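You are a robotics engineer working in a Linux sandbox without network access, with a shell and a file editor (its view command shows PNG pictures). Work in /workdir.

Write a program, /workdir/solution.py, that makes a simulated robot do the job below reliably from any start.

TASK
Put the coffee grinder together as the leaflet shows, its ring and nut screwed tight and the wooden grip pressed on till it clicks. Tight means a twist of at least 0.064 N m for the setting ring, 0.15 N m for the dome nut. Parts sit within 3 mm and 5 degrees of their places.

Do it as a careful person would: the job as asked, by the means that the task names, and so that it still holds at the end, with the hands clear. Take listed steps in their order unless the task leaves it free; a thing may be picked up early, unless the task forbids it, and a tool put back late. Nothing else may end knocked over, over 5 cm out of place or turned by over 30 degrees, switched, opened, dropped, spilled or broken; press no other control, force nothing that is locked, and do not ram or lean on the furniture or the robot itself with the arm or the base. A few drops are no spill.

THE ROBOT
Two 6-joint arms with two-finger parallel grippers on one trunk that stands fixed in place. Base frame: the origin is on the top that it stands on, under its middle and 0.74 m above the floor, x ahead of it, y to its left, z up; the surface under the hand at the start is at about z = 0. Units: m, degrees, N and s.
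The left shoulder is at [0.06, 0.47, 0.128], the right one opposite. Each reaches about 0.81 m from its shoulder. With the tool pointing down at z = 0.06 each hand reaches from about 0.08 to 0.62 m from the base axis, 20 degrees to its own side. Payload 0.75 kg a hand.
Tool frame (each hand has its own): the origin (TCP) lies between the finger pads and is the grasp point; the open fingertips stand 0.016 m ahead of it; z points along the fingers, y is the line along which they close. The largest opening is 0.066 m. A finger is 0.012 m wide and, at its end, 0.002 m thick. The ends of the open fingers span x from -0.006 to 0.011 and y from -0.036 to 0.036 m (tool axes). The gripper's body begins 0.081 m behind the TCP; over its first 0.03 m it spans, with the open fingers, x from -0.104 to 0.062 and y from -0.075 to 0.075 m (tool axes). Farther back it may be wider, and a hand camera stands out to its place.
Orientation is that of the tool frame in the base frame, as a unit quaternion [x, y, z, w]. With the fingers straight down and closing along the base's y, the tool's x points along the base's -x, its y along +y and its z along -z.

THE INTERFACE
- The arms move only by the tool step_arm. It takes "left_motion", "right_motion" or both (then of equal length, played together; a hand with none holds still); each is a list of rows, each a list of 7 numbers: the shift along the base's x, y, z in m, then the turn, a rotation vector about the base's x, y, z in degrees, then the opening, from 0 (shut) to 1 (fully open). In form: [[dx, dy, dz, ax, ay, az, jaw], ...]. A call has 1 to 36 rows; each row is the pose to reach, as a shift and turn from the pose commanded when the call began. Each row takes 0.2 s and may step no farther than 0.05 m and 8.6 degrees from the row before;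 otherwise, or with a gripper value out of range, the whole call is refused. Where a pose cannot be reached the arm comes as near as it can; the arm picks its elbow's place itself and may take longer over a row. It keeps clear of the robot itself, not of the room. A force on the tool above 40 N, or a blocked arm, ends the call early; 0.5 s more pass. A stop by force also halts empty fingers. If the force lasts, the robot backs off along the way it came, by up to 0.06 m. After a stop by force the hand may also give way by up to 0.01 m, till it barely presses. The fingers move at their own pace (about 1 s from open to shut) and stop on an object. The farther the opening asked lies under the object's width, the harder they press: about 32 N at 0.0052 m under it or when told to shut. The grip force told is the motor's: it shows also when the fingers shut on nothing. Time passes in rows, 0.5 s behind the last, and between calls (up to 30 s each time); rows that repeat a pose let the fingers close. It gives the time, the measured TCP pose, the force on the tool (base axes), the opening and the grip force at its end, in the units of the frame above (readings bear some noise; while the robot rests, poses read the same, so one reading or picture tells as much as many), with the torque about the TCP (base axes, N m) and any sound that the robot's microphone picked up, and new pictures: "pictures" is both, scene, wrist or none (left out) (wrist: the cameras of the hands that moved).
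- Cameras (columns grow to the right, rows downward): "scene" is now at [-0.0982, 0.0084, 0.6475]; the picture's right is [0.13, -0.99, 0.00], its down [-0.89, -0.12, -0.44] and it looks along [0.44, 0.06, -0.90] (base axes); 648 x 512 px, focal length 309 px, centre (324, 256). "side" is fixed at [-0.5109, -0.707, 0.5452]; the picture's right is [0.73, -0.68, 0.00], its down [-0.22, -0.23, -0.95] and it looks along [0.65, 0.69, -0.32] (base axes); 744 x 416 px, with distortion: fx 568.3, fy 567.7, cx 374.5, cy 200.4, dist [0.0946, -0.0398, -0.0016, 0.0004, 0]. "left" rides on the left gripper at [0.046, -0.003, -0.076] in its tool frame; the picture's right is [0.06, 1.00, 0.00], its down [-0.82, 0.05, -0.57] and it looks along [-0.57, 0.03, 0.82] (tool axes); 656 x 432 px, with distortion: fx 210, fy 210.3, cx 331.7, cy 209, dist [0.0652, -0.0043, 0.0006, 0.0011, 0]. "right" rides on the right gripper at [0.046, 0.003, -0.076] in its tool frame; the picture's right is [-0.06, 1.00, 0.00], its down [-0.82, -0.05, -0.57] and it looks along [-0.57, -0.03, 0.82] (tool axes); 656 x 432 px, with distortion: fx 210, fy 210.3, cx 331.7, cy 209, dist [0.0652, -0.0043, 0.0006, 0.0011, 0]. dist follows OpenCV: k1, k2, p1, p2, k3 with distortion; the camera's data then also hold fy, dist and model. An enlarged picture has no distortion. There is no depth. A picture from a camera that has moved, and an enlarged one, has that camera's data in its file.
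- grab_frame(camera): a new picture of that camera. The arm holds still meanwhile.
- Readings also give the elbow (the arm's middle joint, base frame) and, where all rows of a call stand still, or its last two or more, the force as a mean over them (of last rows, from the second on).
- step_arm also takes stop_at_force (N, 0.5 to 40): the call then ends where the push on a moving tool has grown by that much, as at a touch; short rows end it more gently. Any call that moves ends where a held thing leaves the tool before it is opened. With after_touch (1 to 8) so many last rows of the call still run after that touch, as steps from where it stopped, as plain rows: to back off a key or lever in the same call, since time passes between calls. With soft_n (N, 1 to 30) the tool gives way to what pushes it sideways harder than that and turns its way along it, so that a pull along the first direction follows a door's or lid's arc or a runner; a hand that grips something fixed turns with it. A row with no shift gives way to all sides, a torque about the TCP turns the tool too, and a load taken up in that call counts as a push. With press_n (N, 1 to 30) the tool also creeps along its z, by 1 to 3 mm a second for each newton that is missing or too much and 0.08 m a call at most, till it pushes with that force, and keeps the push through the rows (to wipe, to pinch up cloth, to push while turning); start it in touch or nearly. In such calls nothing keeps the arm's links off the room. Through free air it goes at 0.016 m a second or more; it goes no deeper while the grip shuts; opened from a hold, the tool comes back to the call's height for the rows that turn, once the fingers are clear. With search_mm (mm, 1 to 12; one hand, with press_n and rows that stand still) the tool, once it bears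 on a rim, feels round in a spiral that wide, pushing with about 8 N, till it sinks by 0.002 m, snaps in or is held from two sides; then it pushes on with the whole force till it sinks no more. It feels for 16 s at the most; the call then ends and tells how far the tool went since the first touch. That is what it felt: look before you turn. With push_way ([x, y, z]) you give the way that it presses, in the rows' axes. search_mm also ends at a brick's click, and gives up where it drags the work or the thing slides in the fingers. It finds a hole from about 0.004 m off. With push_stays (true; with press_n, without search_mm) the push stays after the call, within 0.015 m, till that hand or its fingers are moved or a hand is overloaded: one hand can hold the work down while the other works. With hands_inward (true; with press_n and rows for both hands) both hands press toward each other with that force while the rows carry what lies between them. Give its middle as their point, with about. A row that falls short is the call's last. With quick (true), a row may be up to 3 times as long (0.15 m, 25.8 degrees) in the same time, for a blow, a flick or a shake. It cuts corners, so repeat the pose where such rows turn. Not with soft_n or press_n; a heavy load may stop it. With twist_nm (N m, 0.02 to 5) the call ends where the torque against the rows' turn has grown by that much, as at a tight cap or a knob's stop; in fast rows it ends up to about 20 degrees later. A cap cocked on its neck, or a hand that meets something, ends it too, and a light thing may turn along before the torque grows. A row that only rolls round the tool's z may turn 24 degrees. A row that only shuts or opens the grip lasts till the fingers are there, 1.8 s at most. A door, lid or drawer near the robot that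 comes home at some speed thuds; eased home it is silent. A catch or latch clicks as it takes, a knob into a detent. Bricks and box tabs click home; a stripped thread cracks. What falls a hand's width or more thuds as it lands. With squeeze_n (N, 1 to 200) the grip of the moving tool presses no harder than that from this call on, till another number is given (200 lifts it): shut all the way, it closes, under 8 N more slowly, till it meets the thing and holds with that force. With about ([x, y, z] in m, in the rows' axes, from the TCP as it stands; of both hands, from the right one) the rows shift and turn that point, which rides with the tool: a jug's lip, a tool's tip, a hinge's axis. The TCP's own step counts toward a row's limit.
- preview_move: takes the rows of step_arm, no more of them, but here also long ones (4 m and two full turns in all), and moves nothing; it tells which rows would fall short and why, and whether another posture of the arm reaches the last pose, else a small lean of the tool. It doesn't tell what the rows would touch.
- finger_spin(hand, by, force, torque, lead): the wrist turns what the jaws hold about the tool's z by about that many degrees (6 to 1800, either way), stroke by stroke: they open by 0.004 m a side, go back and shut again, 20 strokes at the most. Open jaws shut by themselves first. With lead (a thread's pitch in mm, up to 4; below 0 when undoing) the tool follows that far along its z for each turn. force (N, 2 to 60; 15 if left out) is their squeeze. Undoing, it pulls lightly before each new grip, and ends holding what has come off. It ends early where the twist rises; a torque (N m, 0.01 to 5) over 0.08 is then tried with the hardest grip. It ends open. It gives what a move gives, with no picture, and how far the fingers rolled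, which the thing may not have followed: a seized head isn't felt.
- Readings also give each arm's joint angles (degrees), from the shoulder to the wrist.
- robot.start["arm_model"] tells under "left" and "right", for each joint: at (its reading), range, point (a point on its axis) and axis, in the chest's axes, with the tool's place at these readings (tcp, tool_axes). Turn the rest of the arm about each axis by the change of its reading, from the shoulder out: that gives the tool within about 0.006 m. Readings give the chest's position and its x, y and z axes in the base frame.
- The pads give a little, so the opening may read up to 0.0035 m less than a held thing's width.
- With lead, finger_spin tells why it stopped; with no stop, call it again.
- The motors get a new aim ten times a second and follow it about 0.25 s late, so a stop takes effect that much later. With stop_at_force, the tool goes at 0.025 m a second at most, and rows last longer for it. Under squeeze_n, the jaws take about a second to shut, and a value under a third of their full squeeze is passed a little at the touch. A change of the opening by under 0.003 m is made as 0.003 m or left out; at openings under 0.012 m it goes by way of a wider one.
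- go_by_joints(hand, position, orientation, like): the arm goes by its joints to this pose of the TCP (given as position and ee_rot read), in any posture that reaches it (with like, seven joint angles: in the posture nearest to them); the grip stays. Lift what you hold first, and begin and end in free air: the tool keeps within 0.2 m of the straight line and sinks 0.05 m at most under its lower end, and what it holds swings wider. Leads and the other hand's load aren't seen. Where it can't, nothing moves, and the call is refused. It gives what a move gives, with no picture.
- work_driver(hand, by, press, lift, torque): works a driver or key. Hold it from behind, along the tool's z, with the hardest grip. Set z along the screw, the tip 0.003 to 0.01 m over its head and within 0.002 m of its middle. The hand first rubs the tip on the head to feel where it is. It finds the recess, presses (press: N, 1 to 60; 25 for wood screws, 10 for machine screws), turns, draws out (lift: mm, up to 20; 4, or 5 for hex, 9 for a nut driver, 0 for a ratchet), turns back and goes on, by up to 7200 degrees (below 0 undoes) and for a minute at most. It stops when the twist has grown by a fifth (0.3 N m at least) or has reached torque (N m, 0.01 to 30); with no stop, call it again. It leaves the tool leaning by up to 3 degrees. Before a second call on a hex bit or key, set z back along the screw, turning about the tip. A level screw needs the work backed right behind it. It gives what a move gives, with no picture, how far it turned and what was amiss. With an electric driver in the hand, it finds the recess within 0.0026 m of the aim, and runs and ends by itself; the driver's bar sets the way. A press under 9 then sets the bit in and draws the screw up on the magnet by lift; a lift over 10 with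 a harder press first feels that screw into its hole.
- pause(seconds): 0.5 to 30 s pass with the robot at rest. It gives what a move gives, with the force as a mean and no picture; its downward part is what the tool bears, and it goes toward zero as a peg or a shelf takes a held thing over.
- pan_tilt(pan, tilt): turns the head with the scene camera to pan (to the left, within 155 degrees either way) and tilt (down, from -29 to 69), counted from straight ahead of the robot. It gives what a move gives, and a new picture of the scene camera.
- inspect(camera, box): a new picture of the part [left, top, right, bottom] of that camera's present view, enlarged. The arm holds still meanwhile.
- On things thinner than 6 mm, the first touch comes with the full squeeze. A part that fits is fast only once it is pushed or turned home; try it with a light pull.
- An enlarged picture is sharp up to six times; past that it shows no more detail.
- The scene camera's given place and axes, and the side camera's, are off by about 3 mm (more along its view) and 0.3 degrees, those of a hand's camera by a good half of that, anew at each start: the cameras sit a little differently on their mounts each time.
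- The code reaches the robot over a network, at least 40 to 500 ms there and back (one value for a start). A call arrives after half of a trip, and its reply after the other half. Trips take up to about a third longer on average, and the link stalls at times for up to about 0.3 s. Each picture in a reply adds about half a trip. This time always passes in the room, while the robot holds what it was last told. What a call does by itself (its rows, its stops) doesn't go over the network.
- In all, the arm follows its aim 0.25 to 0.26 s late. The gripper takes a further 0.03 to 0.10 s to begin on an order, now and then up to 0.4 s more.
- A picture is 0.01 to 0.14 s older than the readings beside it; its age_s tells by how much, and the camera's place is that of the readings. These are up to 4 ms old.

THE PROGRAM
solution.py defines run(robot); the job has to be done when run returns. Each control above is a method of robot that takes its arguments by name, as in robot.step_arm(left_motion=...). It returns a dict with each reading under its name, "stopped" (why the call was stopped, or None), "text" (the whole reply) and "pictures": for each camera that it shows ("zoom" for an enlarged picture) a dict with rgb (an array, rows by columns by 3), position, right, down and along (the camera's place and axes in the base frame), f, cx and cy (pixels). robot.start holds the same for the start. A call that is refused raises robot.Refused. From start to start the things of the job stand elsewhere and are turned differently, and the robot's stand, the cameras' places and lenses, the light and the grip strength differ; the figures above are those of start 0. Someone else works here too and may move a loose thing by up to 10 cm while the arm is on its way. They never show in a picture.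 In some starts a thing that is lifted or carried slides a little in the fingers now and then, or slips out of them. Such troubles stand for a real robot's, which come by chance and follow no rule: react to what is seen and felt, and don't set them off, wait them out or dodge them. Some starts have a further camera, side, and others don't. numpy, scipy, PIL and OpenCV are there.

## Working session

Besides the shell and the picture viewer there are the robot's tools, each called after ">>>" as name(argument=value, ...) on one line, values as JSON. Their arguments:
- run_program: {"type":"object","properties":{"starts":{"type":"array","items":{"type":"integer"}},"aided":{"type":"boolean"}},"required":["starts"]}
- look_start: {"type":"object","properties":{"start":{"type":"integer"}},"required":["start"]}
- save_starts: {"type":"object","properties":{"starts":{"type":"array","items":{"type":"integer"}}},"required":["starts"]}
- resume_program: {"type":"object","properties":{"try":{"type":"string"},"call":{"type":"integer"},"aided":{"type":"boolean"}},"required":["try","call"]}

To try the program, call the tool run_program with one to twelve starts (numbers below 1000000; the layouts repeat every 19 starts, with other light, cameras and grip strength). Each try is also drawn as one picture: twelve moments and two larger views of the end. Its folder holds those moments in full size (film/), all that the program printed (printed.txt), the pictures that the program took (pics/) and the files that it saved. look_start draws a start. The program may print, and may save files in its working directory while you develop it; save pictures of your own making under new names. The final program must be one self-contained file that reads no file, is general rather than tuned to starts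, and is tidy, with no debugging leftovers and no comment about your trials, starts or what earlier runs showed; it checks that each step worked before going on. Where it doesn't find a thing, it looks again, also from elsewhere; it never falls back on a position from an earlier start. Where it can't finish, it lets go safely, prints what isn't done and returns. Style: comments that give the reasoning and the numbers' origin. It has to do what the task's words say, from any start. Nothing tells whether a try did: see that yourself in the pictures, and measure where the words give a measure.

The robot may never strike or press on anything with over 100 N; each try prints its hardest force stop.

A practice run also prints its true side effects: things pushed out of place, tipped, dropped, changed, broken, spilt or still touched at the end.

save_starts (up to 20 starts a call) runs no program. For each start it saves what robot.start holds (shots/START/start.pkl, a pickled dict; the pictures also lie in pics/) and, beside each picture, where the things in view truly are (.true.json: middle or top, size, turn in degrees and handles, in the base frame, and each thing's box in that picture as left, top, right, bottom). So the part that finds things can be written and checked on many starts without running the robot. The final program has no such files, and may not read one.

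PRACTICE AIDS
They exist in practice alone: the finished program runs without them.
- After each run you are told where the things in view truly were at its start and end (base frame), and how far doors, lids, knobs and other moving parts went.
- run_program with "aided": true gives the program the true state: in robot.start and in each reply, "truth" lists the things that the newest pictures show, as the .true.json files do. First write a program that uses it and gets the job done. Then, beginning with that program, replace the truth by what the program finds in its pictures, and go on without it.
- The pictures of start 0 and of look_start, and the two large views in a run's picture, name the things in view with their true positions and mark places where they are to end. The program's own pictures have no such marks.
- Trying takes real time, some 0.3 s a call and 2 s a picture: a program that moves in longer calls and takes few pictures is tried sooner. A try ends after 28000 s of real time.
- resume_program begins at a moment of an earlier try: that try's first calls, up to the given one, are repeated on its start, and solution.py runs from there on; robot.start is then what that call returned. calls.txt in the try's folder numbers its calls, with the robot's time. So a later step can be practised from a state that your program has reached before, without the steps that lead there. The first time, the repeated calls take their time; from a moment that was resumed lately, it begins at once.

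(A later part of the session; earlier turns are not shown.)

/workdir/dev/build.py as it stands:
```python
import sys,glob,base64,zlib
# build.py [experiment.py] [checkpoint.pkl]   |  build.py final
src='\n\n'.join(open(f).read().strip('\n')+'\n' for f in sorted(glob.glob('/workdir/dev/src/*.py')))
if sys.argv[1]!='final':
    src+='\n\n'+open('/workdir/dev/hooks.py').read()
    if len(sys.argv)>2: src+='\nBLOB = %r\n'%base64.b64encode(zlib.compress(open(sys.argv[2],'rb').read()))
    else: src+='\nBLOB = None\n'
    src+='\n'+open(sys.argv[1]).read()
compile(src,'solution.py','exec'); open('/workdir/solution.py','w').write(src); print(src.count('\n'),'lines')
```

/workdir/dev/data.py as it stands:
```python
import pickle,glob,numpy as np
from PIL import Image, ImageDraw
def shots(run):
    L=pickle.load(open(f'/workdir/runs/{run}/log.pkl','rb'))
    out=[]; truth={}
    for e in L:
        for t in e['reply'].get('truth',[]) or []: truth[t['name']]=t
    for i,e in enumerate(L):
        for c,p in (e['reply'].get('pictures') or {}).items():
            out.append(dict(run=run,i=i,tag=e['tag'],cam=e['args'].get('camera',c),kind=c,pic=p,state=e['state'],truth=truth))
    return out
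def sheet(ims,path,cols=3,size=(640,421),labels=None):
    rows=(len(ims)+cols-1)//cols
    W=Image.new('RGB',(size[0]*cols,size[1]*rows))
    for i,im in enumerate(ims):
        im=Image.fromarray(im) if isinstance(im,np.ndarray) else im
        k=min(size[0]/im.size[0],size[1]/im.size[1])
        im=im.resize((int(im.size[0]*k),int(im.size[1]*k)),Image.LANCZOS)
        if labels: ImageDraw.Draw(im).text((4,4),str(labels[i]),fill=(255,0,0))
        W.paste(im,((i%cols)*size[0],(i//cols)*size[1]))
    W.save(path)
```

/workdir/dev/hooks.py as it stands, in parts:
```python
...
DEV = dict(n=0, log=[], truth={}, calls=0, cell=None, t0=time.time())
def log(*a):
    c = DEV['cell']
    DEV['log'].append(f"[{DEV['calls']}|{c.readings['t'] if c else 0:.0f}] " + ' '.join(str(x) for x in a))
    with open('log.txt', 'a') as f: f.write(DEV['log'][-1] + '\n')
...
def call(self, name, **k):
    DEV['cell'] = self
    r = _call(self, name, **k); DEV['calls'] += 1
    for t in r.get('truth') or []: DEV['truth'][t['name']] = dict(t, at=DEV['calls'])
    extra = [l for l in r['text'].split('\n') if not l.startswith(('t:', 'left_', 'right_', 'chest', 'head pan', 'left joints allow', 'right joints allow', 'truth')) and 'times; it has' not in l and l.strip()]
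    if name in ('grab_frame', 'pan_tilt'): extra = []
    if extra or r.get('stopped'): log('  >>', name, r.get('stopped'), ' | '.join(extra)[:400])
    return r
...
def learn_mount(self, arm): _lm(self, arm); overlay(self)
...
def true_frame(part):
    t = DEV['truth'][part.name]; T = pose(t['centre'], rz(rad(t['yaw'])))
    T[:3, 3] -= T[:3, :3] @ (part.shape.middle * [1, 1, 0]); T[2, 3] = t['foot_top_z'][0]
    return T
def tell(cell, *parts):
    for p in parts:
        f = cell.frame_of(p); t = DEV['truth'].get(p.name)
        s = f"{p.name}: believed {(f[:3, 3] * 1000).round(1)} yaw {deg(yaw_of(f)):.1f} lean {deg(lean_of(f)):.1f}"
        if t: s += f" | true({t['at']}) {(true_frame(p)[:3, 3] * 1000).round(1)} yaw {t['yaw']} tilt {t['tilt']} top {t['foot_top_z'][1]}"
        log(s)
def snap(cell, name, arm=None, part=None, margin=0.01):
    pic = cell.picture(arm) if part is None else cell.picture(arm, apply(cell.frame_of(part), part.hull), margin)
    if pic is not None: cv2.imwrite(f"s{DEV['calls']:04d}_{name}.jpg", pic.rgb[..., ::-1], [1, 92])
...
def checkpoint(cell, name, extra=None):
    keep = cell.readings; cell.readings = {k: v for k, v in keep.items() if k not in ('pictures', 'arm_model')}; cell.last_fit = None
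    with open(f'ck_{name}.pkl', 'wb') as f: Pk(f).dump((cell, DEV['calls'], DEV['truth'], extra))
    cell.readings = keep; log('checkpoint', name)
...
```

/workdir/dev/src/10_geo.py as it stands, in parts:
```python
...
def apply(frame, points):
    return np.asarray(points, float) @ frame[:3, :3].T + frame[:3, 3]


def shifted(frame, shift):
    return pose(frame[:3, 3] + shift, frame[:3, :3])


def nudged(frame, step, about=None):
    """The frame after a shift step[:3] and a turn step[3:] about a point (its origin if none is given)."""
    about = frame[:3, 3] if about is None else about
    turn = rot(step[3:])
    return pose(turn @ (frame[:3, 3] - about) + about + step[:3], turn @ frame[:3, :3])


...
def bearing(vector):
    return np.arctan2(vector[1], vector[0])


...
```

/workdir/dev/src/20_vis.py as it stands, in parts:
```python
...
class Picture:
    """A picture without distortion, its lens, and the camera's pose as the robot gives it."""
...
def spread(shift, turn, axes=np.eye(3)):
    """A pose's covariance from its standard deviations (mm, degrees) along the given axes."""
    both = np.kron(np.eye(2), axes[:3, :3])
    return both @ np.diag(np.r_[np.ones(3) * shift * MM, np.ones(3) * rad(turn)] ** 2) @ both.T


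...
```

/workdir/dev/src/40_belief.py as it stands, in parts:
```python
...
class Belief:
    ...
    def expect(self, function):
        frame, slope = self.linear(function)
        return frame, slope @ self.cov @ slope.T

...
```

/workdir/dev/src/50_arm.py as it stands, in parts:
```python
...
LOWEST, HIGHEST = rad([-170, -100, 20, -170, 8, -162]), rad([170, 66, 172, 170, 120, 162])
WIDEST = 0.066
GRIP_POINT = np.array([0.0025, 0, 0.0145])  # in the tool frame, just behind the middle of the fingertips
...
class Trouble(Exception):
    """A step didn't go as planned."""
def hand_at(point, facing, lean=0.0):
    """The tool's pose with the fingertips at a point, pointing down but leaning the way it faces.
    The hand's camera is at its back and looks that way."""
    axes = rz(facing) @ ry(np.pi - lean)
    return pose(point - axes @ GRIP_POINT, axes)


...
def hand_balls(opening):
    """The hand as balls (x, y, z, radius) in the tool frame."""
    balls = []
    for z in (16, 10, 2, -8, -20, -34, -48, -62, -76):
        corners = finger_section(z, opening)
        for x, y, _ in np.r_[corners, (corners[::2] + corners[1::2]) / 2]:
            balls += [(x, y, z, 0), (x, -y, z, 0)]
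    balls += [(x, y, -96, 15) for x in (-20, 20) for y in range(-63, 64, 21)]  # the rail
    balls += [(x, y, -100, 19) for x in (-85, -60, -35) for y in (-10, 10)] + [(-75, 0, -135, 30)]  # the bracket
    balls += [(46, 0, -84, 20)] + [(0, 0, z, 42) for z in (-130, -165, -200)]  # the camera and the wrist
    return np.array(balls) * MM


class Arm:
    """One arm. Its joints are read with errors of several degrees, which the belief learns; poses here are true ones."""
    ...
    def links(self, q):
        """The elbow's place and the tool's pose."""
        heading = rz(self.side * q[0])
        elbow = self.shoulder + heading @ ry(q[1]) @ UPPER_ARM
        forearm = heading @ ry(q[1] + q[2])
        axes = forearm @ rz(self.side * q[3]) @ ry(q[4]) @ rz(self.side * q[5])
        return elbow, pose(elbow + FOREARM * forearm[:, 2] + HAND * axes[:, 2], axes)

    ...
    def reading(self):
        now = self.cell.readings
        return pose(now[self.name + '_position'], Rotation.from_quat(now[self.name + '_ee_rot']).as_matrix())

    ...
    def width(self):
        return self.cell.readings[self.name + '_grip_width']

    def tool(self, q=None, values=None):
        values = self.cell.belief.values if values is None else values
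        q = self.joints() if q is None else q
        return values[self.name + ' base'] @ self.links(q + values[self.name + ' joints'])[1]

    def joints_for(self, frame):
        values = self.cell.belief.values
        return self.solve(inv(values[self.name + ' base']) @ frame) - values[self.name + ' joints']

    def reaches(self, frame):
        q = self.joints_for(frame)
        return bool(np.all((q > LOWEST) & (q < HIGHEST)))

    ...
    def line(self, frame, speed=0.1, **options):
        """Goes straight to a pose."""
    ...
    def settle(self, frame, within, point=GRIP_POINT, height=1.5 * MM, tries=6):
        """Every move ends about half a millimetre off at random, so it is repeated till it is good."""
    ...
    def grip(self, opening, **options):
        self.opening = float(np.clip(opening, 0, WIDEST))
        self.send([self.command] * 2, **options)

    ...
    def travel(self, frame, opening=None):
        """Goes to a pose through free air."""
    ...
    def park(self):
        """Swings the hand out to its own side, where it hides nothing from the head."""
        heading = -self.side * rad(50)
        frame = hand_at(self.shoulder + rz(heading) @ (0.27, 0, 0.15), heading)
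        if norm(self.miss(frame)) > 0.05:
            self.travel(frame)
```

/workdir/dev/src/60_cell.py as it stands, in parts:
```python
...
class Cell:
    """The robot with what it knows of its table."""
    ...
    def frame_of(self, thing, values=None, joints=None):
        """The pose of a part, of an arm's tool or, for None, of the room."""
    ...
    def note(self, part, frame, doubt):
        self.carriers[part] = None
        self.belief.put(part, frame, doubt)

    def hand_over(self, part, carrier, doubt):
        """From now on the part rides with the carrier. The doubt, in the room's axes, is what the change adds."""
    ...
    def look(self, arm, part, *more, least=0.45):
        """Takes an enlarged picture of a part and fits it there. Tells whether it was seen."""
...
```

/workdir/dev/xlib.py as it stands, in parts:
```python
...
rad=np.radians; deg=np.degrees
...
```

```bash
cd /workdir/dev; cat > src/70_hands.py <<'E'
# ---------------------------------------------------------------------------------------------
# Taking and leaving
# ---------------------------------------------------------------------------------------------

SPARE = 0.016  # the fingers open this much wider than the part


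def backed(frame, distance):
    return shifted(frame, -distance * frame[:3, 2])


def strain(arm, frame):
    """How awkward a pose is: near the end of the reach or of a joint's range."""
    q = arm.joints_for(frame)
    return np.sum(np.maximum(1 - np.minimum(q - LOWEST, HIGHEST - q) / rad([10, 10, 25, 10, 12, 40]), 0) ** 2) + 0.1 * abs(q[5])


def grasps(cell, arm, part, frame=None, leans=(0,), hold=None, opening=None):
    """The ways to take a part that leave room for the hand, as (cost, the tool's pose on the part), best first."""
    frame = cell.frame_of(part) if frame is None else frame
    hold = part.hold if hold is None else hold
    opening = min(part.width + SPARE, WIDEST) if opening is None else opening
    found = []
    for facing, lean in itertools.product(np.arange(0, 360, 15) if part.facings is None else part.facings, leans):
        grasp = hand_at(hold, rad(facing), rad(lean))
        # It is tried a little higher, so that what the part stands on doesn't count as being in the way.
        poses = [shifted(frame @ grasp, UP * up) for up in (0.004, 0.015, 0.03, 0.05)]
        if all(arm.reaches(each) for each in poses):
            room = arm.room([arm.joints_for(each) for each in poses], opening, without=(part, *cell.arms)).min()
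            if room > 2 * MM:
                found.append((strain(arm, poses[0]) + abs(lean) / 30 + max(5 - room / MM, 0) / 2, grasp))
    return sorted(found, key=lambda item: item[0])


def take(cell, arm, part, grasp, opening=None, lift=0.03, **options):
    """Takes a part and sees how it lies in the hand."""
    opening = min(part.width + SPARE, WIDEST) if opening is None else opening

    def aim(up):
        return shifted(cell.frame_of(part) @ grasp, UP * up)

    above = max(apply(inv(grasp), part.hull)[:, 2].min() * -1 + GRIP_POINT[2], 0.01)
    arm.travel(aim(above + 0.04), opening)
    if not cell.look(arm, part):
        raise Trouble(f'the {part} is not where it was')
    arm.line(aim(above + 0.008))
    if not cell.look(arm, part):
        raise Trouble(f'the {part} is not where it was')
    arm.settle(aim(above + 0.008), 1.2 * MM, height=3 * MM)
    arm.line(aim(2 * MM), speed=0.05)
    arm.settle(aim(0), 1.0 * MM, height=0.8 * MM)
    arm.grip(0, **options)
    if abs(arm.width() - part.width) > 5 * MM:
        raise Trouble(f'the fingers missed the {part}')
    cell.hand_over(part, arm, spread([1, 1, 0.7], [2, 2, 4]))
    arm.line(shifted(arm.tool(), UP * lift), speed=0.05)
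    cell.look(arm, part)


def leave(cell, arm, carrier=None, rise=0.04, by=SPARE):
    part = arm.load
    cell.hand_over(part, carrier, spread([0.7, 0.7, 1], 1.5))
    arm.grip(arm.width() + by)
    arm.line(shifted(arm.tool(), UP * rise), speed=0.05)
E
python3 - <<'E'
p='/workdir/dev/src/50_arm.py'; s=open(p).read()
s=s.replace("""            balls += [(x, y, z, 0), (x, -y, z, 0)]""","""            balls += [(x, y, z, 0.04 * (16 - z)), (x, -y, z, 0.04 * (16 - z))]""")
s=s.replace("(x, y, -96, 15) for x in (-20, 20) for y in range(-63, 64, 21)","(x, y, -96, 20) for x in (-20, 20) for y in range(-63, 64, 21)").replace("(x, y, -100, 19)","(x, y, -100, 24)").replace("(46, 0, -84, 20)","(46, 0, -84, 23)")
open(p,'w').write(s)
E
cat >> hooks.py <<'E'
def aided_start(robot):
    cell = Cell(robot); DEV['cell'] = cell
    for t in robot.start['truth']: DEV['truth'][t['name']] = dict(t, at=0)
    for arm in cell.arms:
        cell.learn_mount(arm); arm.park()
    cell.head = Picture(cell.call('pan_tilt', pan=14, tilt=58)['pictures']['scene']).pose
    for p in PARTS + [BOARD, LEAFLET]:
        if p.name in DEV['truth']: cell.note(p, true_frame(p), spread([0.5, 0.5, 0.3], [0.1, 0.1, 0.5]))
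    return cell
def calib(cell):
    for a in cell.arms:
        v = cell.belief.values; sd = np.sqrt(np.diag(cell.belief.expect(lambda x: a.tool(None, x))[1]))
        log(a.name, 'dq', deg(v[a.name + ' joints']), 'base', v[a.name + ' base'][:3, 3] * 1000, 'cam', gap(a.mount, v[a.name + ' camera'])[:3] * 1000, 'sd', sd[:3] * 1000, deg(sd[3:]), 'trim', deg(a.trim).ravel())
_follow = Arm.follow
def follow(self, path, *a, **k):
    r = _follow(self, path, *a, **k); g = gap(self.links(path[-1])[1], self.reading())
    log(f"  move {self.name[0]} n={len(path)} at {(apply(self.tool(), GRIP_POINT) * 1000).round(1)} miss {(g[:3] * 1000).round(1)} {deg(g[3:]).round(1)} F {self.cell.readings[self.name + '_contact_force']} w {self.width() * 1000:.1f}")
    return r
Arm.follow = follow
def guarded(main):
    def run(robot):
        try: main(robot)
        except Exception: log(traceback.format_exc()[-900:]); print(DEV['log'][-1])
        print('calls', DEV['calls'], 'real', round(time.time() - DEV['t0']))
    return run
E
cat > x1.py <<'E'
@guarded
def run(robot):
    cell=aided_start(robot); L=cell.left
    cell.look(None,BODY)
    B=cell.frame_of(BODY); hd=bearing(B[:3,3]-L.shoulder)
    for facing,lean,back in ((0,0,0.06),(120,0,0.06),(-120,0,0.06),(0,25,0.06)):
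        L.travel(backed(hand_at(apply(B,(0,0,0.11)),hd+rad(facing),rad(lean)),back-0.02)); cell.look(L,BODY); calib(cell)
    checkpoint(cell,'cal')
    BODY.width=0.032; BODY.facings=(0,180)
    g=sorted(grasps(cell,L,BODY,hold=np.array([0,0.04,0.078]))+grasps(cell,L,BODY,hold=np.array([0,-0.04,0.078])),key=lambda a:a[0])[0][1]
    take(cell,L,BODY,g,lift=0.025); cell.call('pause',seconds=1); log(cell.readings['left_contact_force'],cell.readings['left_wrist_torque'],L.width())
    snap(cell,'body',None,BODY,0.03); tell(cell,BODY)
    L.line(nudged(L.tool(),np.r_[0.0,0,0,0,0,0.5],about=cell.frame_of(BODY)[:3,3]))
    snap(cell,'body',None,BODY,0.03); cell.look(L,BODY); tell(cell,BODY)
    L.line(shifted(L.tool(),UP*-0.025),speed=0.04)
    leave(cell,L); cell.look(L,BODY); tell(cell,BODY); calib(cell)
E
python3 build.py x1.py
```

```text
1232 lines
```

>>> run_program(starts=[6], aided=true)

```text
start 6: the program ran to its end; ended at 66 s after 40 calls; force stops 0; side effects: none; picture: runs/010_start6/film.png
truly, at the start (base frame, m): grinder body middle [0.267, 0.018, 0.049], turned -100.0 degrees; grounds drawer middle [0.285, 0.328, 0.02], turned 107.0 degrees; ring burr middle [0.429, 0.253, 0.012], turned -69.0 degrees; burr shaft middle [0.415, -0.275, 0.075], turned -90.0 degrees; spring middle [0.196, -0.172, 0.012], turned 51.0 degrees; copper hopper middle [0.318, 0.171, 0.03], turned 76.0 degrees; star washer middle [0.355, -0.22, 0.02], turned -90.0 degrees; spacer middle [0.394, -0.061, 0.007], turned 173.0 degrees; crank middle [0.308, -0.352, 0.013], turned 14.0 degrees; setting ring middle [0.179, 0.26, 0.007], turned 90.0 degrees; dome nut middle [0.348, -0.089, 0.01], turned 86.0 degrees; wooden grip middle [0.13, -0.159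, 0.018], turned 75.0 degrees; parts board middle [0.335, -0.25, 0.015], turned -90.0 degrees; grinder leaflet middle [0.598, 0.2, 0.133], turned -86.0 degrees; leaf pane middle [0.335, -0.507, 0.046], turned -90.0 degrees; blue pane middle [0.25, -0.507, 0.046], turned -90.0 degrees
truly, at the end (base frame, m): grinder body middle [0.262, 0.024, 0.049], turned -73.0 degrees; grounds drawer middle [0.285, 0.328, 0.02], turned 107.0 degrees; ring burr middle [0.429, 0.253, 0.012], turned -69.0 degrees; burr shaft middle [0.415, -0.275, 0.075], turned -90.0 degrees; spring middle [0.196, -0.172, 0.012], turned 51.0 degrees; copper hopper middle [0.318, 0.171, 0.03], turned 76.0 degrees; star washer middle [0.355, -0.22, 0.02], turned -90.0 degrees; spacer middle [0.394, -0.061, 0.007], turned 173.0 degrees; crank middle [0.308, -0.352, 0.013], turned 14.0 degrees; setting ring middle [0.179, 0.26, 0.007], turned 90.0 degrees; dome nut middle [0.348, -0.089, 0.01], turned 86.0 degrees; wooden grip middle [0.13, -0.159, 0.018], turned 75.0 degrees; tulip pane middle [0.25, -0.593, 0.046], turned -90.0 degrees; amber pane middle [0.335, -0.593, 0.046], turned -90.0 degrees; blue pane middle [0.25, -0.507, 0.046], turned -90.0 degrees; parts board middle [0.335, -0.25, 0.015], turned -90.0 degrees
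truly, parts that move: hall door turns from 0 (shut) to 100 (open) degrees: 69 at the start, 69 to 69 on the way, 69 at the end
calls 40 real 95
```

```bash
cd /workdir/dev; cat > sh.py <<'E'
import sys,glob
from PIL import Image
from data import sheet
# sh.py run pattern...  -> pics/a.png
run=glob.glob('/workdir/runs/'+sys.argv[1]+'*')[0]; F=[]
for p in sys.argv[2:]: F+=sorted(glob.glob(run+'/'+p+'*.jpg'),key=lambda f:f.split('/')[-1][1:])
cols=3 if len(F)<=6 else 4; size=(600,410) if cols==3 else (460,310)
sheet([Image.open(f) for f in F],'/workdir/pics/a.png',min(cols,len(F)),size,[f.split('/')[-1] for f in F])
E
cat ../runs/010_start6/log.txt; ls ../runs/010_start6; python3 sh.py 010 f s
```

```text
[1|0]   fit left fingers 0.95 chi 0 sd 0.0 d [-1.5 -0.2 -2.8] [ 0.  -0.1  0. ] f0001_1_l_fingers.jpg
[4|7]   move l n=23 at [233.7 677.3 279.4] miss [0.1 0.5 1.4] [ 0.  -0.1 -0.2] F [1.6, 2.4, 1.0] w 66.0
[5|7]   fit right fingers 0.96 chi 0 sd 0.0 d [1.  0.1 2.5] [0. 0. 0.] f0005_2_r_fingers.jpg
[8|14]   move r n=19 at [ 233.6 -673.5  278.1] miss [0.  3.3 0.1] [-0.1  0.   0.1] F [-0.6, 0.8, -0.9] w 66.0
[10|15]   fit scene grinder body 0.76 chi 2 sd 4.4 d [ 5.   0.2 -1.3] [0.  0.4 0. ] f0010_3_s_body.jpg
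[12|22]   move l n=24 at [265.6  15.7 149.3] miss [-1.4 -2.3 -0.7] [ 0.2 -0.1  0.1] F [-2.0, 2.0, -2.8] w 66.0
[13|22]   fit left grinder body 0.94 chi 0 sd 20.0 d [-2.1  4.1  1. ] [-0.8  0.9 -0.8] f0013_4_l_body.jpg
[13|22] left dq [-0.05  0.09  0.06  0.3   0.6  -1.14] base [ 3.21  1.11 -0.49] cam [-1.64  1.51  2.19] sd [0.9  0.87 0.52] [0.43 0.45 0.34] trim [ 0.14  0.23 -0.25 -0.05  0.07  0.19  0.02  0.1  -0.36 -0.02  0.2  -0.04]
[13|22] right dq [0. 0. 0. 0. 0. 0.] base [0. 0. 0.] cam [ 1.53 -0.85 -1.97] sd [13.21 13.4   5.35] [2.83 2.73 2.6 ] trim [ 0.08 -0.07  0.2   0.    0.01  0.06  0.24 -0.22  0.07  0.    0.    0.19]
[14|27]   move l n=18 at [267.6  19.5 148.3] miss [ 0.6  1.5 -1.7] [ 0.1 -0.2 -0. ] F [2.3, -4.7, 1.2] w 66.0
[15|27]   fit left grinder body 0.96 chi 1 sd 1.1 d [-0.5 -0.6 -0.3] [ 0.1 -0.1 -0.1] f0015_5_l_body.jpg
[15|27] left dq [-0.05  0.09  0.07  0.38  0.69 -1.19] base [ 3.64  1.05 -0.29] cam [-1.61  1.49  2.28] sd [0.72 0.69 0.47] [0.26 0.29 0.31] trim [ 0.12  0.18  0.12 -0.08 -0.02  0.16 -0.02 -0.05 -0.24 -0.11 -0.06 -0.05]
[15|27] right dq [0. 0. 0. 0. 0. 0.] base [0. 0. 0.] cam [ 1.53 -0.85 -1.97] sd [13.21 13.4   5.35] [2.83 2.73 2.6 ] trim [ 0.08 -0.07  0.2   0.    0.01  0.06  0.24 -0.22  0.07  0.    0.    0.19]
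[17|36]   move l n=32 at [266.   17.1 147.2] miss [-0.8 -1.  -2.8] [0.  0.3 0. ] F [2.5, -7.2, 2.3] w 66.0
[18|36]   fit left grinder body 0.94 chi 1 sd 0.6 d [0.  0.4 0.2] [-0.1 -0.  -0. ] f0018_6_l_body.jpg
[18|36] left dq [-0.06  0.07  0.1   0.32  0.65 -1.21] base [ 3.33  0.98 -0.34] cam [-1.64  1.47  2.24] sd [0.64 0.64 0.45] [0.21 0.21 0.29] trim [ 0.15  0.29  0.13  0.03 -0.11  0.17 -0.02 -0.01 -0.19 -0.07 -0.09 -0.02]
[18|36] right dq [0. 0. 0. 0. 0. 0.] base [0. 0. 0.] cam [ 1.53 -0.85 -1.97] sd [13.21 13.4   5.35] [2.83 2.73 2.6 ] trim [ 0.08 -0.07  0.2   0.    0.01  0.06  0.24 -0.22  0.07  0.    0.    0.19]
[19|41]   move l n=18 at [260.4  34.1 145.3] miss [ 0.6  0.7 -0.9] [0.2 0.2 0.1] F [0.5, -1.4, -1.5] w 66.0
[20|41]   fit left grinder body 0.88 chi 1 sd 0.7 d [-0.5  0.3 -0.1] [-0.  -0.1 -0. ] f0020_7_l_body.jpg
[20|41] left dq [-0.29 -0.03  0.16  0.4   0.73 -1.52] base [ 2.26 -0.21 -0.88] cam [-1.66  1.46  2.23] sd [0.64 0.64 0.46] [0.15 0.17 0.26] trim [ 0.13  0.31  0.12  0.04 -0.08  0.15 -0.08  0.03 -0.19 -0.03 -0.01 -0.03]
[20|41] right dq [0. 0. 0. 0. 0. 0.] base [0. 0. 0.] cam [ 1.53 -0.85 -1.97] sd [13.21 13.4   5.35] [2.83 2.73 2.6 ] trim [ 0.08 -0.07  0.2   0.    0.01  0.06  0.24 -0.22  0.07  0.    0.    0.19]
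[20|41] checkpoint cal
[21|44]   move l n=8 at [228.   26.3 139. ] miss [0.4 1.3 1.5] [-0.  -0.1  0.1] F [-0.2, 2.7, -1.8] w 48.0
[22|44]   fit left grinder body 0.96 chi 1 sd 0.4 d [ 0.1  0.3 -0. ] [-0.  0.  0.] f0022_8_l_body.jpg
[23|46]   move l n=2 at [228.4  25.9 107.7] miss [0.7 0.8 2.2] [-0.2 -0.2 -0. ] F [0.2, -1.3, 0.3] w 48.0
[24|46]   fit left grinder body 0.96 chi 1 sd 0.3 d [-0.   0.3 -0. ] [ 0. -0. -0.] f0024_9_l_body.jpg
[25|47]   move l n=1 at [228.5  25.2 107.2] miss [0.9 0.2 1.7] [-0.1 -0.1 -0. ] F [-1.4, 4.1, -1.6] w 48.0
[26|49]   move l n=3 at [227.9  24.9  81. ] miss [ 0.3 -0.2  0.9] [ 0.1 -0.  -0. ] F [-1.0, 3.7, -2.3] w 48.0
[27|51]   move l n=1 at [228.5  23.3  80.6] miss [ 0.8 -1.7  2.6] [-0.3 -0.2 -0. ] F [0.5, -2.4, 0.5] w 48.0
[28|52]   move l n=1 at [227.6  25.1  77.3] miss [-0.   0.  -0.8] [ 0.  -0.1 -0. ] F [-0.5, -1.0, 0.0] w 48.0
[30|55]   move l n=3 at [225.1  28.7  88.9] miss [ -2.7   3.2 -13.5] [ 1.6  1.1 -0.1] F [0.5, -0.5, -12.8] w 33.6
[31|55]   fit left grinder body 0.77 chi 24 sd 1.0 d [-3.4 -0.7  2.3] [-0.5 -1.7 -1.7] f0031_0_l_body.jpg
[32|57] [-0.3, 2.0, -14.6] [-0.07, 0.49, -0.02] 0.0336
[33|57] grinder body: believed [259.1  23.4   8.5] yaw -99.8 lean 3.8 | true(33) [262.  22.   3.] yaw -100.0 tilt 4 top 0.11
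[34|59]   move l n=5 at [226.5  13.4  81.5] miss [-0.3  1.3 -7.5] [ 0.8  0.4 -0.9] F [1.6, -1.2, -8.3] w 33.3
[36|59]   fit left grinder body 0.44 chi 2 sd 0.3 d [0.  0.1 0.1] [ 0. -0.  0.] f0036_1_l_body.jpg
[36|59] grinder body: believed [258.3  25.6   1. ] yaw -72.0 lean 4.2 | true(36) [264.  24.   0.] yaw -73.0 tilt 2 top 0.101
[37|62]   move l n=4 at [224.5  11.8  77.6] miss [-2.2 -1.1 21.3] [-1.7 -0.6 -0.1] F [-2.3, 2.0, 16.0] w 33.3
[39|66]   move l n=4 at [225.4   9.6 121.9] miss [ 1.  -2.1  4.5] [-0.6 -0.3  0.1] F [0.2, -1.2, -0.4] w 49.2
[40|66]   fit left grinder body 0.59 chi 5 sd 0.8 d [ 0.4  0.9 -2. ] [-0.2  0.   0.4] f0040_2_l_body.jpg
[40|66] grinder body: believed [257.4  22.1  -0.8] yaw -72.4 lean 3.5 | true(40) [262.  24.   0.] yaw -73.0 tilt 0 top 0.098
[40|66] left dq [-0.16 -0.01  0.22  0.49  0.68 -1.33] base [ 3.83  0.48 -0.53] cam [-1.65  1.46  2.29] sd [0.56 0.57 0.44] [0.14 0.12 0.26] trim [ 0.05 -0.01 -0.13 -0.06  0.13 -0.25 -0.1   0.28 -0.1  -0.06  0.46 -0.09]
[40|66] right dq [0. 0. 0. 0. 0. 0.] base [0. 0. 0.] cam [ 1.53 -0.85 -1.97] sd [13.21 13.4   5.35] [2.83 2.73 2.6 ] trim [ 0.08 -0.07  0.2   0.    0.01  0.06  0.24 -0.22  0.07  0.    0.    0.19]
calls.txt
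ck_cal.pkl
f0001_1_l_fingers.jpg
f0005_2_r_fingers.jpg
f0010_3_s_body.jpg
f0013_4_l_body.jpg
f0015_5_l_body.jpg
f0018_6_l_body.jpg
f0020_7_l_body.jpg
f0022_8_l_body.jpg
f0024_9_l_body.jpg
f0031_0_l_body.jpg
f0036_1_l_body.jpg
f0040_2_l_body.jpg
film
film.png
log.txt
pics
printed.txt
s0033_body.jpg
s0035_body.jpg
solution.py
```

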